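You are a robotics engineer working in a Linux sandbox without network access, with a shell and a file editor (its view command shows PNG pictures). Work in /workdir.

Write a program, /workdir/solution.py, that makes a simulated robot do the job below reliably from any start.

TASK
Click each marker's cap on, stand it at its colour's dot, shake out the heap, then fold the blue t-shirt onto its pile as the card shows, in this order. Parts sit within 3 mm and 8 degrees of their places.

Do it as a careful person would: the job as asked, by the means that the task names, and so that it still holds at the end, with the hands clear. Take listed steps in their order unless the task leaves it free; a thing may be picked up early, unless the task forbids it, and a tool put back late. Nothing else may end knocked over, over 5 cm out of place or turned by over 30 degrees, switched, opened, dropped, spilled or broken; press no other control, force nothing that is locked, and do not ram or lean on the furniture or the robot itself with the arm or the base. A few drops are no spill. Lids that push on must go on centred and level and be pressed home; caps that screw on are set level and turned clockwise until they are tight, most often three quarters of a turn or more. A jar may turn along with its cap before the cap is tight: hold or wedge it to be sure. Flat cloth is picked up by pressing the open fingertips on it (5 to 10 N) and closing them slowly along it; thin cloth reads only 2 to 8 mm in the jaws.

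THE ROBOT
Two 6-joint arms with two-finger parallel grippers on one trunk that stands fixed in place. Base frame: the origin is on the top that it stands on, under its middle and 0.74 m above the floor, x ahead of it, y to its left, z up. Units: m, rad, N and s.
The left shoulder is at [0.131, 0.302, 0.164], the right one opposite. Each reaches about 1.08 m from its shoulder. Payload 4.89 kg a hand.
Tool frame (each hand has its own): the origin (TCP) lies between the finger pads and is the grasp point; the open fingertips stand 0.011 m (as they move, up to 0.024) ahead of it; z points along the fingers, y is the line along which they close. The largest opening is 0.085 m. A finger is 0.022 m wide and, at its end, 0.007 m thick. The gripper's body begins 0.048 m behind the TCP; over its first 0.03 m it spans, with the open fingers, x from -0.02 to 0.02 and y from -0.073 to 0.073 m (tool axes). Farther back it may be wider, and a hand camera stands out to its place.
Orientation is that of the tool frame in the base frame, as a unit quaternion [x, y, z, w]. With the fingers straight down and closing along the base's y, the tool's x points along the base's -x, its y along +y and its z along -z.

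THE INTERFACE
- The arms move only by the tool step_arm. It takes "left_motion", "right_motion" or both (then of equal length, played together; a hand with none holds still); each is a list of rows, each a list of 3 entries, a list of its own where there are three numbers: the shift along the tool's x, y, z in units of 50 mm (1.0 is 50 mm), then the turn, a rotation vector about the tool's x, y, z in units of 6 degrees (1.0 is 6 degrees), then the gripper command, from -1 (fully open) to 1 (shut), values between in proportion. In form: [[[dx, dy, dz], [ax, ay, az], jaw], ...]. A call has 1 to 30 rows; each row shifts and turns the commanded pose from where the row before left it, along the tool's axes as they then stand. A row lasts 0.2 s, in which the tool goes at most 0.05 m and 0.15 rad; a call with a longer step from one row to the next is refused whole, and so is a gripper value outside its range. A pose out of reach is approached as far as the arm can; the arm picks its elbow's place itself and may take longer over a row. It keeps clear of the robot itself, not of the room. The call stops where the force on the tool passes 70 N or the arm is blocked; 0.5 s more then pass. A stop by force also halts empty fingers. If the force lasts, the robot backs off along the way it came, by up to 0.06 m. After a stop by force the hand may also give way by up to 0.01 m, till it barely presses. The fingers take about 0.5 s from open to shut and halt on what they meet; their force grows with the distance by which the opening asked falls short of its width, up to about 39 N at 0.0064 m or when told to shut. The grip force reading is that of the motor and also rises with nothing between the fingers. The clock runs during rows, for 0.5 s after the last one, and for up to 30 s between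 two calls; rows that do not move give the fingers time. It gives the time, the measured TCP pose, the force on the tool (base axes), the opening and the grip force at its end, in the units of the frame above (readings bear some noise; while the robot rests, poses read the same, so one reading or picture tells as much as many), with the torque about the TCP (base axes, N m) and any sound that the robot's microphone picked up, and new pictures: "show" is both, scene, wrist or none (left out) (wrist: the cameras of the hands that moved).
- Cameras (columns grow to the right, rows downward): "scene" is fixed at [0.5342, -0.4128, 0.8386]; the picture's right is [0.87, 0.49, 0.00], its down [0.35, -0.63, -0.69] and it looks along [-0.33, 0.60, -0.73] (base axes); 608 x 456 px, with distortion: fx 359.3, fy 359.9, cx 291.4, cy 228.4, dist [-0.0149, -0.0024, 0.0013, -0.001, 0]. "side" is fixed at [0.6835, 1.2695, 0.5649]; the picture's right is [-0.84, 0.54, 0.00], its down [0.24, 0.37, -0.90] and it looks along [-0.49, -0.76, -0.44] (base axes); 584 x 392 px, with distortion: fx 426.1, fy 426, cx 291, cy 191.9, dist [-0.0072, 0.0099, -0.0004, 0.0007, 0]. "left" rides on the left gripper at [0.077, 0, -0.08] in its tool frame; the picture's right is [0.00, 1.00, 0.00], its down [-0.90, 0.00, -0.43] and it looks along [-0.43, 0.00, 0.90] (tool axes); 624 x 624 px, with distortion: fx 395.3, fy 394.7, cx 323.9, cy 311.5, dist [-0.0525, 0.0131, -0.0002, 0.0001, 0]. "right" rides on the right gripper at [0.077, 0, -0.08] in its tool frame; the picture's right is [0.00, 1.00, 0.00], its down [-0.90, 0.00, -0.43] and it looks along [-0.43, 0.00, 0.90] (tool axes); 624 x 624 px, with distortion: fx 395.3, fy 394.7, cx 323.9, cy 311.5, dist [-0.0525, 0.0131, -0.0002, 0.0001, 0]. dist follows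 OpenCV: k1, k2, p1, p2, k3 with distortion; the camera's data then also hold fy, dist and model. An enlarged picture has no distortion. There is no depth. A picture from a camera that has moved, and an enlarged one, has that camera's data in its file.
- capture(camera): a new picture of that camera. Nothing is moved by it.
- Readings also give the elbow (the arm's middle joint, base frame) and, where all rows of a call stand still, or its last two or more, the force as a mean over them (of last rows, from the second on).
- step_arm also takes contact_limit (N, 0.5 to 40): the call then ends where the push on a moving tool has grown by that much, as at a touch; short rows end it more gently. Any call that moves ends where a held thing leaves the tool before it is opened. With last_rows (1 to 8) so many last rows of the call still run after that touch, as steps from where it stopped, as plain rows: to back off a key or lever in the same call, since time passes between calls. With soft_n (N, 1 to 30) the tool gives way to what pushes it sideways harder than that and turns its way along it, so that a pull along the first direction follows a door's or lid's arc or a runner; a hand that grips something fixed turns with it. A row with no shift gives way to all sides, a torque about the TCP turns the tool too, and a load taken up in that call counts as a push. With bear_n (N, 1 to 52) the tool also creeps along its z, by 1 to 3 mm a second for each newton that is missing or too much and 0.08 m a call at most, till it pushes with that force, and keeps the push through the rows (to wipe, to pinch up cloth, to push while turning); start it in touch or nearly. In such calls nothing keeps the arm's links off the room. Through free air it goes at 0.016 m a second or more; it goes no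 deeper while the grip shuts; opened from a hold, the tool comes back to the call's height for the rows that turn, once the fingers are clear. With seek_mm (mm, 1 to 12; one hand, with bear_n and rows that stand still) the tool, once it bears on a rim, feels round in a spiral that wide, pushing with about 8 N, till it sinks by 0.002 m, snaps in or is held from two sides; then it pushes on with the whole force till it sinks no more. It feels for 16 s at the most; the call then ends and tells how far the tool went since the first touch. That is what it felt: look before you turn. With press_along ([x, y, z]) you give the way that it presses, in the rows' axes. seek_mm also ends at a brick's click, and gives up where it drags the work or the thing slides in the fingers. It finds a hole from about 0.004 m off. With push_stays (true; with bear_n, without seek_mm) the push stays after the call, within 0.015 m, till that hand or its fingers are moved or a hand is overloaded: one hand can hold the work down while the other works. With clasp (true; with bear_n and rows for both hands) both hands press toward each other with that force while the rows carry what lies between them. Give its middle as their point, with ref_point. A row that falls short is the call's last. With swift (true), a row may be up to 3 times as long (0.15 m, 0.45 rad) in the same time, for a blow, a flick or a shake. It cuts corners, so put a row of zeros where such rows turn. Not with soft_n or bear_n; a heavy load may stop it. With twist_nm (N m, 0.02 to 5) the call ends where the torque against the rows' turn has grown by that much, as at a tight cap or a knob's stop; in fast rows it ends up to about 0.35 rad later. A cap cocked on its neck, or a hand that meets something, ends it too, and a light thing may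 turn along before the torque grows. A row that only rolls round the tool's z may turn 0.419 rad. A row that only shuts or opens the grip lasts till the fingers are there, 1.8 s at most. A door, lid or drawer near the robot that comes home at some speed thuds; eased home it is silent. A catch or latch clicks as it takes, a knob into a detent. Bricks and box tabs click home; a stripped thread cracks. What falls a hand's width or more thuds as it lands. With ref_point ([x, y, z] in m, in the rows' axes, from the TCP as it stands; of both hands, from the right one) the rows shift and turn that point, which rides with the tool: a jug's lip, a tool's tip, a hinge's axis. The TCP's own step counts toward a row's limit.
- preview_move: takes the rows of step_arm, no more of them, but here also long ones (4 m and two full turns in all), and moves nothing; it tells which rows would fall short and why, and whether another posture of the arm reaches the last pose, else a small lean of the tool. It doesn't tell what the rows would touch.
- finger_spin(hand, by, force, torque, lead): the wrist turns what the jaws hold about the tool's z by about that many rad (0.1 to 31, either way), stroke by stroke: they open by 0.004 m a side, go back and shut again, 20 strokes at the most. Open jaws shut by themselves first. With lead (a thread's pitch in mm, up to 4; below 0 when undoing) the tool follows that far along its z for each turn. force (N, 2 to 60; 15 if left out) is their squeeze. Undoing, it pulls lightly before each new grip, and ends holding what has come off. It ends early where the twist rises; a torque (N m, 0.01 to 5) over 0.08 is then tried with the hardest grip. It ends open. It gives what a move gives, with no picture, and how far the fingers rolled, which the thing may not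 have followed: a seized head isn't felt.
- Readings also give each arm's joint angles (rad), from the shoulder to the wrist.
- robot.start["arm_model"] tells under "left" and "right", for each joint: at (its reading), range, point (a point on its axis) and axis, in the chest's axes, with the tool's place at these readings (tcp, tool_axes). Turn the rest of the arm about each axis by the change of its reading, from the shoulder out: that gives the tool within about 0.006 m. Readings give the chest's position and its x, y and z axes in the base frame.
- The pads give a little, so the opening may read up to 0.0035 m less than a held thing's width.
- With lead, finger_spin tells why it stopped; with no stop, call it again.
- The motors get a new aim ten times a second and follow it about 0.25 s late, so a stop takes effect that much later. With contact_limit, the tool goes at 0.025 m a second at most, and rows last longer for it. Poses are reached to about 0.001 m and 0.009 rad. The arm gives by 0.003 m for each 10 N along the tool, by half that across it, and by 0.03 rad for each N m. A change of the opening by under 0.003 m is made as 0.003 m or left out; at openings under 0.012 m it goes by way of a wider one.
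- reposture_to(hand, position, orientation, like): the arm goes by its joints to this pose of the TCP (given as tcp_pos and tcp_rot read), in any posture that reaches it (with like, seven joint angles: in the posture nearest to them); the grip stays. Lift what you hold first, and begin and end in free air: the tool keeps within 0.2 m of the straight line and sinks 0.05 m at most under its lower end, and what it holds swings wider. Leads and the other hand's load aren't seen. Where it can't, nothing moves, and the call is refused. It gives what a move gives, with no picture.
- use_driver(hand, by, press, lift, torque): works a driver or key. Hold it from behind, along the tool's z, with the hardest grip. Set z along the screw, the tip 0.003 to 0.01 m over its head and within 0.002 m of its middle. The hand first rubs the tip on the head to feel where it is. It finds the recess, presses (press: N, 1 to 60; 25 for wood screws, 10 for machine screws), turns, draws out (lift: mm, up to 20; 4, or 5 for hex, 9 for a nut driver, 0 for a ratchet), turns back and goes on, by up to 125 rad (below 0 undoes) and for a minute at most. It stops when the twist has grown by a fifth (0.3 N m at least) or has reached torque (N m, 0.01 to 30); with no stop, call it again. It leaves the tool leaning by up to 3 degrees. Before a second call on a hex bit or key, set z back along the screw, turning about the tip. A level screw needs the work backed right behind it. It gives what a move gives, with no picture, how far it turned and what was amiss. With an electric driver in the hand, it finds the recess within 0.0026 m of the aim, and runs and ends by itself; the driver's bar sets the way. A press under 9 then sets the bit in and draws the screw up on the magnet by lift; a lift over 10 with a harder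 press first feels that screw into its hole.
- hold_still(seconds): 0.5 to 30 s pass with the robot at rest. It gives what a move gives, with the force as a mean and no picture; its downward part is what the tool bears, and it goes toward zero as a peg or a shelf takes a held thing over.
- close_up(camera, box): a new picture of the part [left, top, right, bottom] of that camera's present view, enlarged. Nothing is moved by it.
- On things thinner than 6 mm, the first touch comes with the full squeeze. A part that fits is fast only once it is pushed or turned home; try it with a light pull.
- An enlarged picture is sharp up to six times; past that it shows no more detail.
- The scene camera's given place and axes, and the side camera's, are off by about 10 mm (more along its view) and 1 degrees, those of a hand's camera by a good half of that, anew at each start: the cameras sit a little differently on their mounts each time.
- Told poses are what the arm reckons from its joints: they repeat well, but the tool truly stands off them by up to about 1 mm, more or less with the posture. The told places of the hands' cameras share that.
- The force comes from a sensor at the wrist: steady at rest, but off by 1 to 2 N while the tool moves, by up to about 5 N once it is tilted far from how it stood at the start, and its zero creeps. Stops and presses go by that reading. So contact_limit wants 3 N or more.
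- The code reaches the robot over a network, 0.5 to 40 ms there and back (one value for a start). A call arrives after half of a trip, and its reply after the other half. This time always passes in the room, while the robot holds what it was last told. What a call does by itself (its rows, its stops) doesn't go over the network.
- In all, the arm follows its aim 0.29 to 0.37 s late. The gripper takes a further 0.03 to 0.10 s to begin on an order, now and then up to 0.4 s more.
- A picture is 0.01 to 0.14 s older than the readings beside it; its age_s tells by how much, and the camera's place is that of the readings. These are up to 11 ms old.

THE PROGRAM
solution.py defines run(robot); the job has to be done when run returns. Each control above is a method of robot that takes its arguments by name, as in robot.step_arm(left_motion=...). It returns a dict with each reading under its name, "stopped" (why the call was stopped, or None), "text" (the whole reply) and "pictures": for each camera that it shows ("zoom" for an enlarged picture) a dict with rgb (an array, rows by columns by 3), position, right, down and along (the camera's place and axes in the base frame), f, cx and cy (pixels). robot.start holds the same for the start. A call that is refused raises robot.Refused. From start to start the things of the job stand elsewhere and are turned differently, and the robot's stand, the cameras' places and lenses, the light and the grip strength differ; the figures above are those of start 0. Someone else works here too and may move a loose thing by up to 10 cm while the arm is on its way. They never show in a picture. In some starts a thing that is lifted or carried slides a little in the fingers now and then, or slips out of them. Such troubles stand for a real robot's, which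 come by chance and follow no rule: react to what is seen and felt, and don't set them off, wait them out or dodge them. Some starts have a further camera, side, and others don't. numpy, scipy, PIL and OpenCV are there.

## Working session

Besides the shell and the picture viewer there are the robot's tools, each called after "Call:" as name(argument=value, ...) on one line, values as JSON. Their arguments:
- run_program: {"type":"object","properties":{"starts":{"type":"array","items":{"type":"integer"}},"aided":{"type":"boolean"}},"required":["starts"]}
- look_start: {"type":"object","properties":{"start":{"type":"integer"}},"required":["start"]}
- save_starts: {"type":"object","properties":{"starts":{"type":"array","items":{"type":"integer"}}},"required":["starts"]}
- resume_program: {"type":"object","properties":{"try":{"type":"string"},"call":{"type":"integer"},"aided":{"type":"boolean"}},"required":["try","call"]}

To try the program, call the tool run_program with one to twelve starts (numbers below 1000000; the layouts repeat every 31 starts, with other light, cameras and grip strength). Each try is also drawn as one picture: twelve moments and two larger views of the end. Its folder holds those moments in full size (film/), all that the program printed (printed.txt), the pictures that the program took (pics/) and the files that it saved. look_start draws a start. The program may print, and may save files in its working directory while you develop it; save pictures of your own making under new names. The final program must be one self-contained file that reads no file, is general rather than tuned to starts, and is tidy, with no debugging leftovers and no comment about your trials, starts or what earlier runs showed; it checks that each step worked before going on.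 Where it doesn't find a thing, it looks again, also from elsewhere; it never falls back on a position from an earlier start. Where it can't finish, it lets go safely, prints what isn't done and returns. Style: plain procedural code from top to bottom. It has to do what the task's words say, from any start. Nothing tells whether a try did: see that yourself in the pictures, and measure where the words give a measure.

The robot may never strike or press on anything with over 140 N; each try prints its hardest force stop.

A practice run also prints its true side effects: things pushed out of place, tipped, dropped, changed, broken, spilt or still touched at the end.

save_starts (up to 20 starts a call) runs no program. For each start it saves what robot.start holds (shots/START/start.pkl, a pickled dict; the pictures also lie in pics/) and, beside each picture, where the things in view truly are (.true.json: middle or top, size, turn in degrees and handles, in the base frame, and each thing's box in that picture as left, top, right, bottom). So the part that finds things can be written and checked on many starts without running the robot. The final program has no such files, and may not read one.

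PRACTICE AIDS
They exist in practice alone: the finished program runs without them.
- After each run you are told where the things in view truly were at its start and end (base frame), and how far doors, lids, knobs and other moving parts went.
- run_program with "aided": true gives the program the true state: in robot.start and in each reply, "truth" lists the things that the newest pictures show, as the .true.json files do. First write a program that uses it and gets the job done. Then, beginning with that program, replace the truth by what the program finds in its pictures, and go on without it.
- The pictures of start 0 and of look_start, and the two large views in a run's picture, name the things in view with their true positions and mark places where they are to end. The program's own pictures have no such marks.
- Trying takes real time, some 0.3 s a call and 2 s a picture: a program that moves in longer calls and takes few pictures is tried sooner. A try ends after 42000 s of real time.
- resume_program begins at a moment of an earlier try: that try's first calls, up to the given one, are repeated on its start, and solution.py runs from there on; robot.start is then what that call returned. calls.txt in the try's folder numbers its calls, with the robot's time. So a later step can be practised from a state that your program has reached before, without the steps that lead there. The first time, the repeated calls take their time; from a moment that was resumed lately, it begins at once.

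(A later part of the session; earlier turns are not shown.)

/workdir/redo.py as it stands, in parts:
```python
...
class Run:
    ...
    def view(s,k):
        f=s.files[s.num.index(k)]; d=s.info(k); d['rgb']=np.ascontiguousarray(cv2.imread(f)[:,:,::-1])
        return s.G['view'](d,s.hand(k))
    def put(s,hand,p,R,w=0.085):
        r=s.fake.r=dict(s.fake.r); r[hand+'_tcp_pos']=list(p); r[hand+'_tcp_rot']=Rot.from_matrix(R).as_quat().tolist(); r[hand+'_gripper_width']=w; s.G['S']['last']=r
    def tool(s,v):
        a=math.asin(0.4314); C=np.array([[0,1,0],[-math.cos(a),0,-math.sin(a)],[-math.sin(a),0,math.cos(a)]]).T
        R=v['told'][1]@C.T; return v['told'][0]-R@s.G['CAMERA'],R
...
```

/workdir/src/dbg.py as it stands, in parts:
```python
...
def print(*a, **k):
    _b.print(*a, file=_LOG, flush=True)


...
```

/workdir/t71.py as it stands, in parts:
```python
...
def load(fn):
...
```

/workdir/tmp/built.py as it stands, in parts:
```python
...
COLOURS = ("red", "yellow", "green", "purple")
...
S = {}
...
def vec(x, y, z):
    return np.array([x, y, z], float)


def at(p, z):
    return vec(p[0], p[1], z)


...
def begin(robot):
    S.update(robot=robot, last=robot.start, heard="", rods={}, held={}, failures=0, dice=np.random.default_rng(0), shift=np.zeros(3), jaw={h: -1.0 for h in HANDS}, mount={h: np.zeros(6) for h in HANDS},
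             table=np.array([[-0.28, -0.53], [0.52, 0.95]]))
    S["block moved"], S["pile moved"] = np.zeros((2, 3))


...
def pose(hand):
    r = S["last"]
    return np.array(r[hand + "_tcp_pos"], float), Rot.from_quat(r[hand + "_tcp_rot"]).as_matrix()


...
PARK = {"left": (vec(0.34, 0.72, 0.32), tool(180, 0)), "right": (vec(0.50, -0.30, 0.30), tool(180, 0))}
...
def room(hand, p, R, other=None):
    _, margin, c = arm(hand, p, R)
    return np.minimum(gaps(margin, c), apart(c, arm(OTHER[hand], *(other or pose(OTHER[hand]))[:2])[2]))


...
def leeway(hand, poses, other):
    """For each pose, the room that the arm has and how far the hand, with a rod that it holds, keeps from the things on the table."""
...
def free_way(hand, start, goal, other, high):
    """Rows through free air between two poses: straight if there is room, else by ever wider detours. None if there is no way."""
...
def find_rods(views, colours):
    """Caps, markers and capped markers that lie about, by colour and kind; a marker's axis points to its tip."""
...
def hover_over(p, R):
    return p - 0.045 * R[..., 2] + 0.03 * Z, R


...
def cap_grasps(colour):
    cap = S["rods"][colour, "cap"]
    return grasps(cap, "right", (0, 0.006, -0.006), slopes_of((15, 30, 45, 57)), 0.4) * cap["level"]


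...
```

```bash
cd /workdir; cat src/cloth.py src/see.py
```

```text
FILM = set()  #D
LAYER = 0.0008
LEANS = np.array([(heading, tilt) for heading in range(0, 360, 20) for tilt in (-30, -15, 0, 15, 30, 45, 58)], float)


def fingers_at(point, R, width=0.0):
    """The tool's place at which the lowest edge of the fingertips is at the point."""
    return np.array(point, float) - R[..., 2] * tip_ahead(width) + R[..., 0] * 0.011 * np.clip(R[..., 2:, 0] / 0.25, -1, 1)


def tip_of(hand):
    p, R = pose(hand)
    return p - fingers_at(np.zeros(3), R, opening(hand))


def lean_of(hand):
    R = pose(hand)[1]
    return np.array([math.atan2(-R[0, 1], R[1, 1]) / DEG + 180, math.asin(R[2, 0]) / DEG])


def options(hand, point, leans, sway):
    """The poses with these leans that bring the fingertips to the point and leave the arm room."""
    R = sway @ Rot.from_euler("ZY", leans * [1, -1], degrees=True).as_matrix() @ tool()
    p = fingers_at(point, R)
    roll, margin, spheres = arm(hand, p, R)
    table = {"p": p, "R": R, "roll": roll, "spheres": spheres, "free": gaps(margin, spheres), "lean": leans}
    return {key: column[table["free"] > 0.003] for key, column in table.items()}


def cramp(gap):
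    return (np.maximum(0.03 - gap, 0) / 0.012) ** 4


def plan(given, closing=None, slant=0.0, spacing=0.09):
    """Legs of tool poses that take each hand's fingertips along its track, with room for both arms. A track's points are (x, y, z)
    or (x, y, z, degrees by which the hand has turned). The hands go on from where they are; or, given the ways in which their fingers
    should close at the second point, they begin at the first."""
    tracks = {h: np.array([np.r_[point, 0][:4] for point in [tip_of(h)] * (closing is None) + list(t)]) for h, t in given.items()}
    lengths = np.max([np.linalg.norm(np.diff(t, axis=0) * [1, 1, 1, 0.002], axis=1) for t in tracks.values()], axis=0)
    marks = np.r_[0, np.cumsum(np.maximum(np.ceil(lengths / spacing), 1))].astype(int)
    points = {h: np.transpose([np.interp(np.arange(marks[-1] + 1), marks, column) for column in t.T]) for h, t in tracks.items()}
    stages, total = [], 0
    for k in range(marks[-1] + 1):
        stage, cost = {}, {}
        for hand in HANDS:
            if hand not in tracks or (k == 0 and closing is None):
                p, R = pose(hand)
                roll, _, spheres = arm(hand, p[None], R[None])
                stage[hand] = {"p": p[None], "R": R[None], "roll": roll, "spheres": spheres, "free": np.ones(1), "lean": lean_of(hand)[None], "turned": 0}
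            else:
                first = lean_of(hand)[0] if closing is None else math.atan2(closing[hand][1], closing[hand][0]) / DEG + 90
                sway = spin(np.cross(Z, closing[hand]), slant) if closing and k <= marks[1] else np.eye(3)
                stage[hand] = options(hand, points[hand][k, :3], LEANS + [first + points[hand][k, 3], 0], sway) | {"turned": points[hand][k, 3]}
            if not len(stage[hand]["p"]):
                raise Stuck("an arm can't reach the shirt")
            cost[hand] = cramp(stage[hand]["free"]) + 0.3 * (stage[hand]["lean"][:, 1] / 30) ** 2
            if hand in tracks and k > 0:
                cost[hand] = cost[hand] + 8 * np.sin((stage[hand]["lean"][:, 0] - first - points[hand][k, 3]) * DEG) ** 2
            if k == marks[1] and hand in (closing or ()):
                cost[hand] = cost[hand] + 2 * (stage[hand]["lean"][:, 1] / 30) ** 2 + 20 * np.cross(stage[hand]["R"][:, :, 1], closing[hand])[:, 2] ** 2
        gap = np.array([apart(spheres, stage["right"]["spheres"]) for spheres in stage["left"]["spheres"]])
        here = cost["left"][:, None] + cost["right"] + cramp(gap) + 1e6 * (gap < 0.003) * (k > 0 or closing is not None)
        for hand in HANDS * (k > 0):
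            now, before = stage[hand], stages[-1][hand]
            change = np.abs((now["lean"] - before["lean"][:, None] - [now["turned"] - before["turned"], 0] + 180) % 360 - 180) / [20, 15]
            jump = (change.max(-1) > 1.6) | (np.abs(now["roll"] - before["roll"][:, None]) > 2)
            ways = total[:, None, :] + (2 * (change ** 2).sum(-1) + 1e6 * jump)[:, :, None]
            now["from"], total = ways.argmin(0).T, ways.min(0).T
        total = total + here
        stages.append(stage)
    i, j = np.unravel_index(total.argmin(), total.shape)
    poses = []
    for stage in stages[::-1]:
        poses.insert(0, {h: (stage[h]["p"][n], stage[h]["R"][n]) for h, n in zip(HANDS, (i, j))})
        if "from" in stage["left"]:
            j = stage["right"]["from"][i, j]
            i = stage["left"]["from"][j, i]
    between = [arm(h, *stacked([q for a, b in zip(poses, poses[1:]) for q in line(a[h], b[h], 3)]))[2] for h in HANDS]
    if spacing > 0.04 and (total.min() >= 1e6 or apart(*between).min() < 0.003):
        return plan(given, closing, slant, 0.03)
    if total.min() >= 1e6:
        raise Stuck("the arms have no room for a move with the shirt")
    S["plan cost"] = total.min()  #D
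    return [[{h: stop[h] for h in tracks} for stop in poses[a:b]] for a, b in zip(np.r_[0, marks[:-1] + 1], marks + 1)][closing is None:]


def follow(legs, step=0.048, **kw):
    """Plays planned legs with the shirt in hand."""
    reply = go(*sum(legs, []), step=step, **kw)
    if any(opening(h) < LAYER for h in legs[0][0]):
        raise Stuck("the shirt slipped out of the fingers")
    return reply


def stroked(track, stroke):
    """The track with two more points: to stroke the edge flat once it is let go, and to rise from it."""
    end = np.r_[track[-1], 0][:4]
    return list(track) + [end + np.r_[stroke, 0], end + np.r_[stroke + 0.07 * Z, 0]]


def lay(legs, step, width=0.028):
    """Carries the shirt along all but the last two legs, opens the fingers and goes on along those."""
    *carry, stroke, rise = legs
    follow(carry, step)
    film("over", FILM)  #D
    FILM and truth("over")  #D
    opened = {h: (0.7 * p + 0.3 * stroke[-1][h][0], R, width) for h, (p, R) in carry[-1][-1].items()}
    go(opened | {"rows": 3}, stroke[-1] | {"step": 0.012}, *rise)


def press(poses, width, push):
    """Lowers the open fingertips to these poses and presses them on the cloth."""
    go(*({h: (p + 0.011 / R[2, 2] * R[:, 2] + above * Z, R, width) for h, (p, R) in poses.items()} | {"step": step} for above, step in [(0.016, 0.035), (0, 0.009)]))
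    unloaded, short = {h: force(h) for h in poses}, list(poses)
    for _ in range(3):
        go({h: pose(h) for h in short} | {"rows": 3}, bear_n=push)
        print("press", *[f"{h[0]} {(unloaded[h] - force(h)) @ pose(h)[1][:, 2]:.1f} {tip_of(h)[2]:.4f}" for h in short])  #D
        short = [h for h in short if (unloaded[h] - force(h)) @ pose(h)[1][:, 2] < 0.55 * push]
        if not short:
            break


def slide(moves):
    """Presses on the cloth and draws it along the table; each hand has its spot, its shift and the way along which its fingers stand."""
    tracks = {h: [spot + 0.07 * Z, spot, spot + shift, spot + shift + 0.05 * Z] for h, (spot, shift, _) in moves.items()}
    hover, down, _, rise = plan(tracks, {h: way for h, (_, _, way) in moves.items()})
    approach({h: (p, R, 0.02) for h, (p, R) in hover[0].items()})
    press(down[-1], 0.02, 7)
    go({h: (pose(h)[0] + shift, pose(h)[1]) for h, (_, shift, _) in moves.items()}, step=0.006, bear_n=7)
    say("slide " + " ".join(f"{h[0]}{lean_of(h).round()} {moves[h][1][:2]}" for h in moves))  #D
    go({h: (pose(h)[0] + 0.015 * Z, pose(h)[1]) for h in moves}, *rise)


def gather(poses, width):
    """Presses the fingertips on the cloth and closes them along it."""
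    press(poses, width, 10)
    go(*({h: (*pose(h), gap) for h in poses} for gap in np.r_[np.linspace(width, 0.015, 4)[1:], 0, 0]), bear_n=10)


def sweep_up(poses, width, closing):
    """Pins a thick edge with the inner fingers while the outer ones skim along and sweep it up; for that the hands lean more as they close."""
    def closed_to(gap, above=0.0):
        lean, stop = min(0.0098 / (gap + 0.007), 0.27), {}
        for hand, (p, R) in poses.items():
            out = closing[hand]
            tips = p - fingers_at(np.zeros(3), R) - (width - gap) / 2 * out + (above + (gap / 2 + 0.007) * lean) * Z
            R = spin(np.cross(Z, out), lean + R[2, 1] * np.sign(R[:, 1] @ out)) @ R
            stop[hand] = fingers_at(tips, R, gap), R, gap * (gap > 0.01)
        return stop

    go(closed_to(width, 0.025), closed_to(width) | {"step": 0.009})
    say("on")  #D
    film("on", FILM & set(closing))  #D
    go(*map(closed_to, np.r_[np.linspace(width, 0.015, 8)[1:], 0.007, 0.007]), bear_n=10)
    film("took", FILM & set(closing))  #D


def pinch(tracks, closing, width=0.028, slant=0.0, layers=2):
    """Pinches so many layers at the cloth's edge, at the first point of each hand's track, and farther in if it gets too few.
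    The fingers close along the given ways out of the cloth. Gives the legs that are planned from there on."""
    hover, down, *legs = plan({h: [t[0] + 0.07 * Z] + t for h, t in tracks.items()}, closing, slant)
    approach({h: (p, R, width) for h, (p, R) in hover[0].items()})
    for farther in (0, 0.004, 0.009):
        poses = {h: (down[-1][h][0] - farther * out, down[-1][h][1]) for h, out in closing.items()}
        if farther:
            release(0.02, closing)
        if layers > 2:
            sweep_up(poses, width, closing)
        else:
            gather(poses, width + farther)
        say("pinch " + " ".join(f"{h[0]}{lean_of(h).round()}" for h in tracks) + f" cost {S['plan cost']:.0f}")  #D
        closing = {h: out for h, out in closing.items() if opening(h) < (0.65 * layers + 0.4) * LAYER}
        if not closing:
            return legs
    raise Stuck("the fingers didn't get hold of the shirt")


def release(width, hands):
    go({h: (*pose(h), width) for h in hands} | {"rows": 3}, {h: (pose(h)[0] + 0.05 * (tip_of(h)[2] < 0.12) * Z, pose(h)[1]) for h in hands} | {"step": 0.026})


def shake(hands, size, n):
    now = {h: pose(h) for h in hands}
    follow([[{h: (p - Z * down, R) for h, (p, R) in now.items()} for down in [size, 0] * n + [0, 0]]], step=0.14, swift=True)


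CELL = 0.002
CORNER, CELLS = np.array([-0.3, -0.35]), (500, 800)
HALF_SHIRT = np.array([(0, 0), (0, 0.17), (0.28, 0.175), (0.268, 0.21), (0.359, 0.274), (0.438, 0.152), (0.473, 0.074), (0.486, 0.06), (0.476, 0)])


def hidden_in(v, pile):
    """Where in the picture the robot, or the pile, hides what lies on the table."""
    hidden = np.zeros(v["rgb"].shape[:2], np.uint8)
    for hand, side in zip(HANDS, (-1, 1)):
        foot = np.array([at(ARM_BASE * side, z) * [side, 1, 1] for z in (0.03, 0.1, 0.17)])
        for centres, radii in [(arm(hand, *pose(hand))[2], ARM_RADII), hand_balls(*pose(hand), opening(hand)), (foot, np.full(3, 0.072))]:
            for pixel, depth, radius in zip(project(v, centres), (centres - v["place"]) @ v["axes"][:, 2], radii):
                if depth > 1.5 * radius and np.abs(pixel).max() < 2000:
                    cv2.circle(hidden, pixel.astype(int).tolist(), int(6 + 1.12 * v["lens"][0, 0] * radius / depth), 1, -1)
    corners = np.array(list(itertools.product(*(boxes()[4] + [[-0.012], [0.012]]).T)))
    if pile and ((corners - v["place"]) @ v["axes"][:, 2]).min() > 0.02:
        cv2.fillConvexPoly(hidden, cv2.convexHull(project(v, corners).astype(np.int32)), 1)
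    return hidden


def glance(hand, pile=True):
    v = snap(hand)
    return dict(v, hidden=hidden_in(v, pile))


def is_blue(rgb):
    a, b = chroma(cv2.GaussianBlur(rgb, (0, 0), 0.8))
    return (b > 0.10) & (b - a > 0.28) & (a < 0.02) & (rgb.max(-1) > 20)


def cloth_map(views, z, limits=(-np.inf, np.inf)):
    """The shirt as seen from above at the level z, within limits in y: which cells are seen, and how far each lies outside its outline."""
    grid = np.dstack([*(CORNER[:, None, None] + CELL * np.indices(CELLS)), np.full(CELLS, z)])
    rgb, seen = np.zeros((*CELLS, 3), np.uint8), np.zeros(CELLS, bool)
    for v in views:
        new = warp(v, grid, 255 - 255 * v["hidden"]) == 255
        rgb[new & ~seen], seen = warp(v, grid)[new & ~seen], seen | new
    distance, nearest = ndimage.distance_transform_edt(~seen, return_indices=True)
    blue = is_blue(rgb[tuple(nearest)]) & (distance < 0.03 / CELL) & (limits[0] < grid[..., 1]) & (grid[..., 1] < limits[1])
    labels, count = ndimage.label(ndimage.binary_opening(ndimage.binary_fill_holes(ndimage.binary_closing(blue, iterations=2))))
    areas = ndimage.sum(seen, labels, range(1, count + 1)) * CELL ** 2
    if not count or areas.max() < 0.004:
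        return None
    body = labels == 1 + areas.argmax()
    outside = np.where(body, 0.5 - ndimage.distance_transform_edt(body), ndimage.distance_transform_edt(~body) - 0.5) * CELL
    return {"rgb": rgb, "seen": seen, "body": body & seen, "outside": outside, "points": CORNER + CELL * np.argwhere(body & seen)}


def read(m, layer, points):
    return ndimage.map_coordinates(m[layer].astype(np.float32, copy=False), ((np.asarray(points)[..., :2] - CORNER) / CELL).T, order=1, mode="nearest")


def on_shirt(lie, u, w, z=0.0):
    """The point that lies u up from the middle of the hem and w to its right, for a shirt that lies at (x, y, angle)."""
    return at(lie, z) + np.multiply.outer(u, flat(lie[2])) + np.multiply.outer(w, flat(lie[2] - math.pi / 2))


def in_shirt(lie, points):
    offset = np.asarray(points)[..., :2] - lie[:2]
    return offset @ flat(lie[2])[:2], offset @ flat(lie[2] - math.pi / 2)[:2]


def outline(sides):
    """Points (u, w) along these sides of the flat shirt, a centimetre apart, and the way out from each."""
    legs = [(np.linspace(a, b, math.ceil(np.linalg.norm(b - a) / 0.01), endpoint=False), unit((b - a)[::-1] * [-1, 1])) for a, b in zip(HALF_SHIRT, HALF_SHIRT[1:])]
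    edge, out = np.vstack([points for points, _ in legs]), np.vstack([np.tile(way, (len(points), 1)) for points, way in legs])
    return np.vstack([edge * [1, s] for s in sides]), np.vstack([out * [1, s] for s in sides])


def refine(m, lie, edge):
    """The lie near this one at which the edge best follows the shirt's outline, and the misses at those of its points that are seen."""
    seen = read(m, "seen", on_shirt(lie, *edge.T)) > 0.5
    fit = least_squares(lambda x: read(m, "outside", on_shirt(x, *edge[seen].T)), lie, x_scale=[1, 1, 4], diff_step=1e-3, loss="cauchy", f_scale=0.005, max_nfev=30)
    return fit.x, np.where(seen, read(m, "outside", on_shirt(fit.x, *edge.T)), np.nan)


def match(m, edge, out, angles):
    """The lie, anywhere and at about one of these angles, at which the edge best follows the shirt's outline, and its misses."""
    low, high = ((m["points"].min(0) - 0.05 - CORNER) / CELL).astype(int).clip(0), ((m["points"].max(0) + 0.05 - CORNER) / CELL).astype(int)
    signs = np.where(m["body"], 1.0, -1.0 * m["seen"])[low[0]:high[0]:2, low[1]:high[1]:2].astype(np.float32)
    middle, best = edge.mean(0), (-np.inf,)
    for angle in np.array(angles) * DEG:
        kernel = np.zeros((181, 181), np.float32)
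        for offset in (-0.03, -0.016, -0.006, 0.006, 0.016):
            cells = np.round(on_shirt((0, 0, angle), *(edge - middle + offset * out).T)[:, :2] / (2 * CELL)).astype(int) + 90
            np.add.at(kernel, tuple(cells.T), 1 if offset < 0 else -1.5)
        scores = cv2.filter2D(np.pad(signs, 1, constant_values=-1), -1, kernel, borderType=cv2.BORDER_REPLICATE)[1:-1, 1:-1]
        place = CORNER + CELL * (low + 2 * np.array(np.unravel_index(scores.argmax(), scores.shape)))
        best = max(best, (scores.max(), np.r_[on_shirt((*place, angle), *-middle)[:2], angle]), key=lambda b: b[0])
    return refine(m, best[1], edge)


def agreement(misses, within):
    """The share of an edge that lies so near the outline, where unseen points count half."""
    unseen = np.isnan(misses)
    return ((np.abs(misses[~unseen]) < within).sum() + 0.5 * unseen.sum()) / len(misses)


def side_piece(side):
    """The outline from the hem to the shoulder, in which the armpit counts threefold."""
    edge, out = outline([side])
    counts = (np.abs(edge[:, 1]) > 0.1) * (edge[:, 0] > 0.02) * (1 + 2 * (np.linalg.norm(np.abs(edge) - HALF_SHIRT[2], axis=1) < 0.045))
    return np.repeat(edge, counts, axis=0), np.repeat(out, counts, axis=0)


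def top_piece(side):
    """The outline from this side's cuff over the collar to the other shoulder."""
    edge, out = outline([1, -1])
    top = (edge[:, 0] > 0.305) & (edge[:, 1] * side > -0.15)
    return edge[top], out[top]


def find_side(m, side, angles):
    """How clearly this side of the shirt shows in the outline (above 0 if it does), and the lie that it tells."""
    fits = [(*match(m, *piece(side), angles), needed) for piece, needed in [(side_piece, 0.73 - 0.05 * side), (top_piece, 0.845)]]
    return max((((agreement(misses, 0.013) - needed) / (1 - needed), lie) for lie, misses, needed in fits), key=lambda fit: fit[0])


def find_print(m):
    """The middle of the yellow, red and white print on the shirt's front; None if it doesn't show."""
    (a, b), inner = chroma(m["rgb"]), m["body"] & (m["outside"] < -0.008)
    coloured = inner & (b - a < np.median((b - a)[m["body"]]) - 0.7)
    return CORNER + CELL * np.argwhere(coloured | inner & ~is_blue(m["rgb"])).mean(0) if coloured.sum() * CELL ** 2 > 0.0003 else None


def relief(views, grid):
    """The cloth's height over a millimetre grid: the level at which the views agree best on its grain."""
    grains, levels, scores = [], np.arange(0.03, 0.125, 0.001), []
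    for v in views:
        light = np.log(v["rgb"].sum(-1, dtype=np.float32) + 20)
        grain = cv2.GaussianBlur(light, (0, 0), 0.8) - cv2.GaussianBlur(light, (0, 0), 3)
        grains.append(grain / np.sqrt(cv2.GaussianBlur(grain ** 2, (0, 0), 4) + 1e-6) * (1 - v["hidden"]))
    for z in levels:
        laid = np.array([warp(v, grid + z * Z, grain) for v, grain in zip(views, grains)])
        scores.append(cv2.GaussianBlur(laid.sum(0) ** 2 - (laid ** 2).sum(0), (0, 0), 5))
    heights = ndimage.median_filter(levels[ndimage.gaussian_filter1d(scores, 1, axis=0).argmax(0)], 11)
    patches = ndimage.label(ndimage.morphological_gradient(heights, 3) < 0.0045)[0]
    stray = (patches == 0) | (np.bincount(patches.ravel())[patches] < 900)
    return heights[tuple(ndimage.distance_transform_edt(stray, return_indices=True)[1])]


def find_collar(m, lie):
    """The lie near this one at which the shirt's neck follows the outline, and how well it does."""
    edge, out = outline([1, -1])
    neck = np.abs(edge[:, 1]) < 0.085
    edge, neck = edge[neck & (edge[:, 0] > 0.4)], on_shirt(lie, 0.476, 0)
    best = (np.inf,)
    for angle in lie[2] + np.arange(-14, 15, 2) * DEG:
        origins = on_shirt((*neck[:2], angle), *np.meshgrid(np.arange(-0.06, 0.061, 0.003) - 0.476, np.arange(-0.04, 0.041, 0.003))).reshape(-1, 1, 3)
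        misses = read(m, "outside", (origins + on_shirt((0, 0, angle), *edge.T)).reshape(-1, 3)).reshape(len(origins), -1)
        scores = np.minimum(np.abs(misses), 0.01).mean(1) + 0.002 * (angle - lie[2]) ** 2
        best = min(best, (scores.min(), np.r_[origins[scores.argmin(), 0, :2], angle]), key=lambda b: b[0])
    return best[1], best[0]
```

```bash
cd /workdir; ls runs/094_start435 runs/094_start435/pics | head -80; cat runs/094_start435/printed.txt | head -40; tail -30 runs/094_start435/calls.txt | cut -c1-260; cat redo.py
```

```text
runs/094_start435:
calls.txt
film
film.png
pics
printed.txt
solution.py

runs/094_start435/pics:
000_left.json
000_left.png
000_right.json
000_right.png
000_scene.json
000_scene.png
000_side.json
000_side.png
003_right.json
003_right.png
006_right.json
006_right.png
008_right.json
008_right.png
010_right.json
010_right.png
013_right.json
013_right.png
017_left.json
017_left.png
019_left.json
019_left.png
021_left.json
021_left.png
024_left.json
024_left.png
029_right.json
029_right.png
031_right.json
031_right.png
034_right.json
034_right.png
036_right.json
036_right.png
040_right.json
040_right.png
046_right.json
046_right.png
051_left.json
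051_left.png
084_right.json
084_right.png
089_right.json
089_right.png
093_left.json
093_left.png
121_right.json
121_right.png
129_right.json
129_right.png
131_right.json
131_right.png
133_right.json
133_right.png
135_right.json
135_right.png
138_right.json
138_right.png
140_right.json
140_right.png
143_right.json
143_right.png
149_right.json
149_right.png
153_left.json
153_left.png
186_right.json
186_right.png
188_right.json
188_right.png
191_right.json
Setback: a cap or marker is no longer where it was.
Setback: the right arm finds no free way.
Setback: the right arm finds no free way.
Setback: the right arm finds no free way.
Setback: the right arm finds no free way.
Setback: the right arm finds no free way.
Setback: the right arm finds no free way.
Setback: the right arm finds no free way.
Setback: the right arm finds no free way.
Setback: the right arm finds no free way.
Setback: the right arm finds no free way.
Setback: the right arm finds no free way.
Setback: the right arm finds no free way.
Not done: the red marker doesn't stand capped at its dot.
Not done: the yellow marker doesn't stand capped at its dot.
Not done: the green marker doesn't stand capped at its dot.
Not done: the purple marker doesn't stand capped at its dot.
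Not done: the blue t-shirt isn't folded onto its pile.
357 611.7 s step_arm
358 616.2 s step_arm
359 617.1 s step_arm
360 617.9 s step_arm
361 619.8 s step_arm
362 621.8 s step_arm
363 623.8 s step_arm
364 623.8 s capture
365 625.5 s step_arm
366 625.5 s capture
367 627.4 s step_arm
368 627.4 s capture
369 631.0 s step_arm
370 631.0 s capture
371 635.2 s step_arm
372 635.2 s capture
373 637.9 s step_arm
374 637.9 s capture
375 643.6 s step_arm
376 643.7 s capture
377 645.8 s step_arm
378 645.8 s capture
379 649.0 s step_arm
380 651.2 s step_arm
381 651.2 s capture
382 653.3 s step_arm
383 653.3 s capture
384 655.6 s step_arm
385 657.2 s step_arm
386 660.1 s step_arm
import sys,glob,json,os,re,cv2,numpy as np,traceback,math
from scipy.spatial.transform import Rotation as Rot
from fake import Fake
def build():
    src=''
    for f in 'base kin cam rods markers cloth see shirt main'.split():
        src+=''.join(l for l in open(f'/workdir/src/{f}.py') if not l.rstrip().endswith('#D'))
    open('/workdir/tmp/built.py','w').write(src)
    G={}; exec(compile(src,'/workdir/tmp/built.py','exec'),G); return G
class Run:
    def __init__(s,name,G=None):
        s.dr=glob.glob('/workdir/runs/'+name)[0]; s.G=G=G or build(); s.st=int(re.search(r'start(\d+)',s.dr)[1])
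        s.files=sorted(glob.glob(s.dr+'/pics/*.png'),key=lambda f:int(os.path.basename(f).split('_')[0]))
        s.num=[int(os.path.basename(f).split('_')[0]) for f in s.files]
        s.fake=Fake(s.st%31,G); G['S'].clear(); G['begin'](s.fake)
        views=[]; seen_left=False
        for k,f in zip(s.num,s.files):
            if k==0: continue
            if 'left' in f: seen_left=True
            elif seen_left: break
            views.append(s.view(k))
        G['fit_mounts'](views); G['place_room'](G['dots_middle']())
        S=G['S']
        S['block moved']=-G['Y']*max(0,S['shift'][1]-0.01-S['shift'][0]/3)
        S['dots']={c:d+S['block moved'] for c,d in S['dots'].items()}
        for c in G['COLOURS']: S['rods'][c,'standing']=G['standing_rod'](c)
    def info(s,k): return json.load(open(s.files[s.num.index(k)][:-3]+'json'))
    def hand(s,k): return 'left' if 'left' in os.path.basename(s.files[s.num.index(k)]) else 'right'
    def view(s,k):
        f=s.files[s.num.index(k)]; d=s.info(k); d['rgb']=np.ascontiguousarray(cv2.imread(f)[:,:,::-1])
        return s.G['view'](d,s.hand(k))
    def put(s,hand,p,R,w=0.085):
        r=s.fake.r=dict(s.fake.r); r[hand+'_tcp_pos']=list(p); r[hand+'_tcp_rot']=Rot.from_matrix(R).as_quat().tolist(); r[hand+'_gripper_width']=w; s.G['S']['last']=r
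    def tool(s,v):
        a=math.asin(0.4314); C=np.array([[0,1,0],[-math.cos(a),0,-math.sin(a)],[-math.sin(a),0,math.cos(a)]]).T
        R=v['told'][1]@C.T; return v['told'][0]-R@s.G['CAMERA'],R
    def glance(s,k,pile=True):
        v=s.view(k); G=s.G; s.put(v['hand'],*s.tool(v))
        s.put(*(('right',*G['rest']()) if v['hand']=='left' else ('left',*G['ASIDE'])))
        return dict(v,hidden=G['hidden_in'](v,pile))
    def inspections(s):
        return [k for k in s.num if k and s.hand(k)=='left' and s.info(k)['position'][2]>0.55]
    def map(s,k,z=0.003):
        return s.G['cloth_map']([s.glance(k),s.glance(s.num[s.num.index(k)+1])],z)
class Done(Exception): pass
if __name__=='__main__':
    np.set_printoptions(precision=3,suppress=True,linewidth=200)
    r=Run(sys.argv[1]); G=r.G; S=G['S']; print('shift',S['shift'],'best',G['best_lie']())
    def stop(*a): raise Done
    G['inspect']=stop; G['hanging_length']=stop
    opt=G['options']; last=[None]
    def options(hand,point,*a): last[0]=(hand,point); return opt(hand,point,*a)
    G['options']=options; r.fake.thick=0.003
    for k in [int(a) for a in sys.argv[2:]] or r.inspections():
        m=r.map(k); lie,share,widest=G['flatness'](m); print('==',k,lie*[1,1,57.3],f'share {share:.2f} widest {widest:.3f} shoulder y',G['on_shirt'](lie,*G['HALF_SHIRT'][5])[1].round(3))
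        keep=dict(r.fake.r)
        for step,*facts in list(G['next_steps'](m,[]))[:int(os.environ.get('N',3))]:
            r.fake.r=S['last']=dict(keep)
            try: step(*facts); res='ok'
            except Done: res='ok'
            except G['Stuck'] as e: res=f"STUCK {e} {[f.name for f in traceback.extract_tb(e.__traceback__)][1:]} {last[0]}"
            print('  ',step.__name__,facts[1]*([1,1,57.3] if step.__name__!='shake_out' else 1),facts[2:],res)
```

```bash
cd /workdir; ls runs/094_start435/pics | grep png | tr '\n' ' '; python - <<'E'
import glob,json,os
import numpy as np
for f in sorted(glob.glob('/workdir/runs/094_start435/pics/*.json')):
    k=int(os.path.basename(f)[:3])
    if k>100:
        d=json.load(open(f)); print(os.path.basename(f),np.round(d['position'],3),np.round(d['along'],2))
E
cat fake.py drym.py
```

```text
000_left.png 000_right.png 000_scene.png 000_side.png 003_right.png 006_right.png 008_right.png 010_right.png 013_right.png 017_left.png 019_left.png 021_left.png 024_left.png 029_right.png 031_right.png 034_right.png 036_right.png 040_right.png 046_right.png 051_left.png 084_right.png 089_right.png 093_left.png 121_right.png 129_right.png 131_right.png 133_right.png 135_right.png 138_right.png 140_right.png 143_right.png 149_right.png 153_left.png 186_right.png 188_right.png 191_right.png 193_right.png 195_right.png 197_right.png 206_right.png 208_right.png 210_right.png 212_right.png 215_right.png 217_right.png 219_right.png 221_right.png 230_right.png 232_right.png 234_right.png 236_right.png 239_right.png 241_right.png 249_right.png 251_right.png 254_right.png 256_right.png 258_right.png 260_right.png 269_right.png 271_right.png 273_right.png 275_right.png 277_right.png 279_right.png 282_right.png 284_right.png 292_right.png 294_right.png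 296_right.png 299_right.png 301_right.png 303_right.png 311_right.png 314_right.png 316_right.png 318_right.png 320_right.png 322_right.png 331_right.png 333_right.png 335_right.png 337_right.png 339_right.png 341_right.png 350_right.png 352_right.png 354_right.png 356_right.png 358_right.png 360_right.png 369_right.png 371_right.png 373_right.png 375_right.png 377_right.png 379_right.png 381_right.png 383_right.png 392_right.png 394_right.png 396_right.png 398_right.png 400_right.png 402_right.png 411_right.png 413_right.png 415_right.png 417_right.png 419_right.png 421_right.png 423_right.png 425_right.png 429_right.png 431_right.png 121_right.json [0.116 0.039 0.19 ] [ 0.11 -0.42 -0.9 ]
129_right.json [ 0.454 -0.106  0.361] [-0.08 -0.   -1.  ]
131_right.json [ 0.156 -0.123  0.347] [ 0.26 -0.03 -0.97]
133_right.json [ 0.399 -0.033  0.29 ] [-0.13 -0.12 -0.98]
135_right.json [ 0.249 -0.192  0.302] [-0.1   0.08 -0.99]
138_right.json [0.158 0.107 0.349] [ 0.23 -0.01 -0.97]
140_right.json [0.276 0.106 0.229] [-0.34  0.01 -0.94]
143_right.json [ 0.174 -0.174  0.19 ] [-0.11  0.41 -0.91]
149_right.json [ 0.173 -0.175  0.191] [-0.1   0.42 -0.9 ]
153_left.json [ 0.45  -0.076  0.191] [ 0.   -0.43 -0.9 ]
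186_right.json [ 0.422 -0.099  0.365] [ 0.01 -0.   -1.  ]
188_right.json [ 0.188 -0.128  0.359] [ 0.16 -0.02 -0.99]
191_right.json [ 0.416 -0.048  0.299] [-0.15 -0.1  -0.98]
193_right.json [ 0.238 -0.195  0.286] [-0.1   0.09 -0.99]
195_right.json [0.161 0.108 0.348] [ 0.23 -0.01 -0.97]
197_right.json [0.276 0.106 0.229] [-0.34  0.   -0.94]
206_right.json [ 0.419 -0.106  0.375] [ 0.03 -0.   -1.  ]
208_right.json [ 0.131 -0.126  0.336] [ 0.33  0.07 -0.94]
210_right.json [ 0.445 -0.045  0.282] [-0.25 -0.13 -0.96]
212_right.json [ 0.247 -0.201  0.287] [-0.13  0.1  -0.99]
215_right.json [ 0.084 -0.072  0.328] [ 0.09 -0.09 -0.99]
217_right.json [ 0.153 -0.003  0.336] [-0.06 -0.01 -1.  ]
219_right.json [0.16  0.106 0.35 ] [ 0.24  0.   -0.97]
221_right.json [0.275 0.106 0.229] [-0.33 -0.01 -0.94]
230_right.json [ 0.415 -0.1    0.364] [ 0.04 -0.01 -1.  ]
232_right.json [ 0.16  -0.121  0.351] [ 0.24  0.01 -0.97]
234_right.json [ 0.418 -0.039  0.294] [-0.17 -0.11 -0.98]
236_right.json [ 0.249 -0.223  0.276] [-0.16  0.16 -0.97]
239_right.json [0.159 0.107 0.349] [ 0.24 -0.   -0.97]
241_right.json [0.276 0.106 0.229] [-0.34  0.   -0.94]
249_right.json [ 0.414 -0.104  0.351] [ 0.03 -0.   -1.  ]
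251_right.json [ 0.174 -0.12   0.337] [ 0.2   0.   -0.98]
254_right.json [ 0.424 -0.064  0.293] [-0.17 -0.07 -0.98]
256_right.json [ 0.254 -0.204  0.303] [-0.13  0.11 -0.99]
258_right.json [0.158 0.108 0.348] [ 0.23 -0.01 -0.97]
260_right.json [0.277 0.106 0.229] [-0.34  0.   -0.94]
269_right.json [ 0.384 -0.099  0.381] [ 0.13  0.   -0.99]
271_right.json [ 0.119 -0.121  0.352] [ 0.36 -0.01 -0.93]
273_right.json [ 0.415 -0.047  0.297] [-0.15 -0.09 -0.98]
275_right.json [ 0.264 -0.216  0.279] [-0.19  0.15 -0.97]
277_right.json [ 0.075 -0.062  0.316] [ 0.13 -0.1  -0.99]
279_right.json [0.152 0.01  0.347] [-0.05 -0.03 -1.  ]
282_right.json [0.16  0.107 0.35 ] [ 0.23  0.   -0.97]
284_right.json [0.276 0.106 0.228] [-0.33 -0.   -0.94]
292_right.json [ 0.428 -0.1    0.387] [ 0.01 -0.   -1.  ]
294_right.json [ 0.122 -0.119  0.358] [ 0.35 -0.03 -0.94]
296_right.json [ 0.428 -0.063  0.287] [-0.19 -0.08 -0.98]
299_right.json [ 0.236 -0.221  0.296] [-0.11  0.13 -0.99]
301_right.json [0.16  0.108 0.349] [ 0.23 -0.   -0.97]
303_right.json [0.275 0.106 0.229] [-0.33 -0.01 -0.94]
311_right.json [ 0.426 -0.083  0.355] [-0.01 -0.01 -1.  ]
314_right.json [ 0.171 -0.122  0.347] [ 0.21 -0.01 -0.98]
316_right.json [ 0.442 -0.048  0.274] [-0.25 -0.13 -0.96]
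318_right.json [ 0.222 -0.226  0.299] [-0.09  0.12 -0.99]
320_right.json [0.157 0.106 0.348] [ 0.24 -0.   -0.97]
322_right.json [0.276 0.106 0.229] [-0.34  0.   -0.94]
331_right.json [ 0.419 -0.097  0.362] [ 0.02 -0.   -1.  ]
333_right.json [ 0.168 -0.127  0.353] [ 0.21 -0.05 -0.98]
335_right.json [ 0.433 -0.052  0.277] [-0.22 -0.11 -0.97]
337_right.json [ 0.264 -0.242  0.278] [-0.2   0.21 -0.96]
339_right.json [0.159 0.106 0.351] [ 0.23  0.   -0.97]
341_right.json [0.276 0.106 0.229] [-0.33 -0.   -0.94]
350_right.json [ 0.391 -0.101  0.375] [ 0.11 -0.01 -0.99]
352_right.json [ 0.167 -0.119  0.358] [ 0.23  0.02 -0.97]
354_right.json [ 0.442 -0.026  0.294] [-0.23 -0.16 -0.96]
356_right.json [ 0.255 -0.203  0.289] [-0.15  0.11 -0.98]
358_right.json [0.159 0.107 0.348] [ 0.23 -0.01 -0.97]
360_right.json [0.276 0.106 0.229] [-0.34 -0.   -0.94]
369_right.json [ 0.412 -0.107  0.374] [ 0.05 -0.02 -1.  ]
371_right.json [ 0.132 -0.12   0.344] [ 0.32 -0.04 -0.95]
373_right.json [ 0.421 -0.038  0.286] [-0.18 -0.13 -0.97]
375_right.json [ 0.231 -0.195  0.287] [-0.08  0.08 -0.99]
377_right.json [ 0.1   -0.085  0.304] [ 0.03 -0.04 -1.  ]
379_right.json [0.157 0.033 0.343] [-0.08 -0.06 -1.  ]
381_right.json [0.16  0.107 0.35 ] [ 0.23 -0.01 -0.97]
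383_right.json [0.276 0.106 0.228] [-0.33 -0.   -0.94]
392_right.json [ 0.413 -0.09   0.37 ] [ 0.04 -0.   -1.  ]
394_right.json [ 0.128 -0.121  0.352] [ 0.34  0.01 -0.94]
396_right.json [ 0.428 -0.05   0.279] [-0.21 -0.11 -0.97]
398_right.json [ 0.244 -0.203  0.286] [-0.12  0.11 -0.99]
400_right.json [0.16  0.107 0.35 ] [ 0.23 -0.   -0.97]
402_right.json [0.276 0.106 0.229] [-0.34  0.   -0.94]
411_right.json [ 0.378 -0.099  0.354] [ 0.13  0.   -0.99]
413_right.json [ 0.131 -0.125  0.329] [ 0.33  0.05 -0.94]
415_right.json [ 0.418 -0.053  0.29 ] [-0.17 -0.09 -0.98]
417_right.json [ 0.243 -0.22   0.293] [-0.12  0.13 -0.98]
419_right.json [ 0.12  -0.088  0.312] [-0. -0. -1.]
421_right.json [0.18  0.034 0.338] [-0.14 -0.08 -0.99]
423_right.json [0.16  0.106 0.35 ] [ 0.23  0.   -0.97]
425_right.json [0.276 0.106 0.229] [-0.33 -0.   -0.94]
429_right.json [0.161 0.106 0.348] [ 0.24  0.   -0.97]
431_right.json [0.277 0.106 0.229] [-0.34 -0.01 -0.94]
import pickle, json, glob, numpy as np, math
from scipy.spatial.transform import Rotation as Rot
class Fake:
    """kinematic dry run"""
    class Refused(Exception): pass
    def __init__(s,n=0,G=None):
        s.start=pickle.load(open(f'shots/{n}/start.pkl','rb')); s.G=G
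        T={}
        for f in glob.glob(f'shots/{n}/pics/*.true.json'):
            for t in json.load(open(f))['things']: T[t['name']+str(t['centre'])]=t
        s.start['truth']=list(T.values())
        s.r=dict(s.start); s.n=0; s.hook=None; s.thick=0.0188
    def step_arm(s,left_motion=None,right_motion=None,swift=False,**kw):
        r=dict(s.r); s.n+=1; G=s.G
        M={h:m for h,m in (('left',left_motion),('right',right_motion)) if m}
        n=len(list(M.values())[0]); assert n<=30 and all(len(m)==n for m in M.values())
        P={h:np.array(r[h+'_tcp_pos'],float) for h in ('left','right')}; R={h:Rot.from_quat(r[h+'_tcp_rot']).as_matrix() for h in P}
        worst={}
        if kw.get('contact_limit')==3 and len(M)==2: n=min(n,14)
        for k in range(n):
            for h in M:
                d,a,j=M[h][k]; m=3 if swift else 1
                assert np.linalg.norm(d)<=1.0001*m,(d,)
                assert np.linalg.norm(a)*math.radians(6)<=0.1501*m or (abs(a[0])+abs(a[1])<1e-6 and abs(a[2])*math.radians(6)<0.419),(a,)
                old=G['arm'](h,P[h],R[h])[0]
                P[h]=P[h]+R[h]@np.array(d)*0.05; R[h]=R[h]@Rot.from_rotvec(np.array(a)*math.radians(6)).as_matrix()
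                if abs(G['arm'](h,P[h],R[h])[0]-old)>1: print('!! roll wrap',s.n,h,k)
                r[h+'_gripper_width']=max(s.thick,(1-j)/2*0.085)
            for h in M:
                o=G['OTHER'][h]
                for key,v in dict(gaps=G['gaps'](*G['arm'](h,P[h],R[h])[1:]),other=G['apart'](G['arm'](h,P[h],R[h])[2],G['arm'](o,P[o],R[o])[2])).items():
                    if v<worst.get((h,key),(0.004,))[0]: worst[(h,key)]=(round(float(v),3),k)
        for h in M:
            r[h+'_tcp_pos']=P[h].round(4).tolist(); r[h+'_tcp_rot']=Rot.from_matrix(R[h]).as_quat().tolist()
        if worst: print(f'!! call {s.n} ({n} rows) close',worst,{h:P[h].round(2).tolist() for h in M})
        r['time']=round(r['time']+0.2*n+0.5,1); r['stopped']='touch' if kw.get('contact_limit')==3 and len(M)==2 else None; r['text']='click'; s.r=r
        return r
    def hold_still(s,seconds):
        s.r=dict(s.r); s.r['time']+=seconds; return s.r
    def capture(s,camera):
        camera=camera
        return dict(pictures={camera:s.start["pictures"]["left"]},truth=s.start['truth'],stopped=None)
    def close_up(s,camera,box):
        return dict(pictures={'zoom':s.start['pictures'][camera]},stopped=None)
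    def preview_move(s,**kw):
        return dict(text='all rows reach',stopped=None)
import sys, os, numpy as np, traceback, time, math
from fake import Fake
np.set_printoptions(precision=3,suppress=True,linewidth=200)
AX={(8,'purple'):(0.03,1,0),(25,'purple'):(-0.844,0.536,0),(21,'purple'):(0.867,-0.499,0),(9,'yellow'):(0,1,0),(5,'purple'):(1,0.1,0),(15,'purple'):(0.9,0.43,0),(16,'purple'):(1,-0.1,0),(23,'purple'):(1,0,0),(26,'purple'):(1,0,0)}
def patch(G,f,seed):
    S=G['S']; T={t['name']:t for t in f.start['truth']}; rng=np.random.default_rng(seed)
    sh=np.round((np.array(T["red marker"]["centre"]) - [0.34, -0.121, 0.017]) / 0.05) * 0.05
    world={}
    for k,c in enumerate(G['COLOURS']):
        world[c,'marker']=dict(colour=c,kind='marker',length=0.1,level=True,miss=0,centre=np.array(T[c+' marker']['centre'])-[0,0.016,0],axis=G['Y'].copy())
        t=T.get(c+' marker cap')
        a=-G['Z'] if t['tilt']==0 else G['unit'](AX[seed%31,c]) if (seed%31,c) in AX else G['flat'](rng.uniform(0,6.28))
        world[c,'cap']=dict(colour=c,kind='cap',length=0.042,miss=0,level=t['tilt'] in (0,90,91),centre=np.array(t['centre']),axis=a)
    def setup():
        S['dots']={c:np.array([0.1475,0.048+0.04*k,0.049])+sh for k,c in enumerate(G['COLOURS'])}
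        G['place_room'](G['dots_middle']())
        G['park']('left'); G['park']('right')
    def find(views,colours):
        world.update(S['rods'])
        return {k:r for k,r in world.items() if k[0] in colours and (k[1]=='capped' or (k[0],'capped') not in world)}
    def block(): S['block moved']=G['at'](G['dots_middle']()-[0.1475,0.108,0]-S['shift'],0)
    if os.environ.get('CASE')=='77':
        world.pop(('yellow','marker')); world.pop(('yellow','cap'))
        world['yellow','capped']=dict(colour='yellow',kind='capped',length=0.142,level=True,miss=0,centre=np.array([0.454,-0.12,0.018])+sh,axis=G['Y'].copy())
        world['purple','marker']['centre']=np.array([0.43,-0.135,0.018])+sh
    if os.environ.get('CASE')=='sandwich':
        for c,x in zip(G['COLOURS'],(0.36,0.38,0.40,0.42)): world[c,'marker']['centre']=np.array([x,-0.137,0.018])+sh
    drag=G['make_room']
    def drag2(rod):
        world.update(S['rods'])
        drag(rod); key,shift=S['drag']
        world[key]=dict(world[key],centre=world[key]['centre']+shift)
    G.update(set_up_cameras=setup,find_rods=find,refit=lambda v,rod: rod,mouth_side=lambda cap: rng.choice([1,-1]),find_block=block,find_dots=lambda v:{},make_room=drag2)
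    G['tinted']=lambda rgb,c: np.ones(len(rgb))
    step=f.step_arm
    f.step_arm=lambda **k: dict(step(**k),heard='snap')
if __name__=='__main__':
  for n in sys.argv[1:]:
    os.environ['START']=n
    G={}
    exec(open('solution.py').read(),G)
    f=Fake(int(n)%31,G); patch(G,f,int(n))
    print('!! start',n); t=time.time()
    try: G['run'](f)
    except Exception as e: print('!!',repr(e),[l.split('line')[1] for l in traceback.format_exc().splitlines() if 'File' in l][1:])
    print('!! time',f.r['time'],round(time.time()-t))
```

View /workdir/runs/094_start435/film.png

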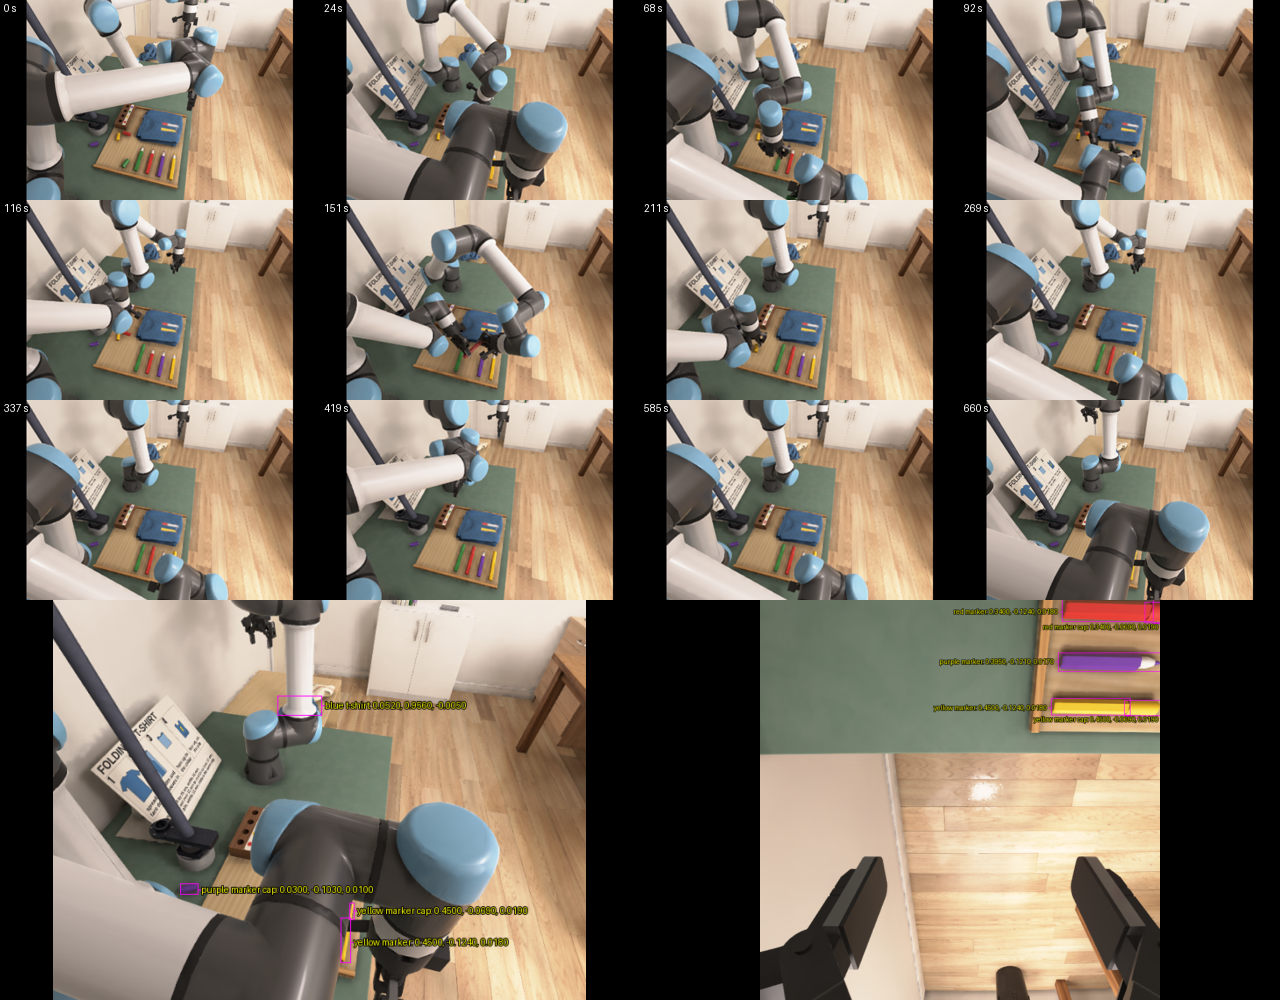

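```bash
cd /workdir; cat > t120.py <<'E'
from redo import *
import time
np.set_printoptions(precision=3,suppress=True,linewidth=200)
r=Run('094_start435'); G=r.G; S=G['S']; globals().update({k:v for k,v in G.items() if not k.startswith('__')})
S['rods']=find_rods([r.view(k) for k in (186,188,191,193)],COLOURS)
for k,v in S['rods'].items(): print(k,v['centre'],v['axis'],v['level'])
r.put('left',*PARK['left']); r.put('right',vec(0.40,-0.30,0.09)+S['shift'],tool(180,35))
import pickle; pickle.dump(S['rods'],open('tmp/rods435.pkl','wb'))
for f in (0,3,8):
    S['failures']=f
    ways=cap_grasps('purple'); print(f,len(ways))
    for p,R,w in ways[:6]:
        t=time.time()
        h=hover_over(p,R)
        way=free_way('right',pose('right'),(*h,max(w,0.04)),pose('left'),0.10)
        print(p,R[:,2],R[:,0],w,'hover',h[0],'leeway',leeway('right',[(*h,0.04)],None),room('right',*h),way and len(way),round(time.time()-t,1))
        print('    up',leeway('right',[(at(h[0],z),R,0.04) for z in np.arange(h[0][2],0.2,0.01)],None))
E
python t120.py
```

```text
('red', 'capped') [ 0.34  -0.119  0.018] [0.016 1.    0.   ] True
('yellow', 'capped') [ 0.45  -0.119  0.018] [0.009 1.    0.   ] True
('green', 'capped') [ 0.286 -0.119  0.018] [0.001 1.    0.   ] True
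('purple', 'marker') [ 0.395 -0.137  0.017] [0.001 1.    0.   ] True
('purple', 'cap') [ 0.029 -0.104  0.009] [0.868 0.497 0.   ] True
0 0
3 0
8 0
```

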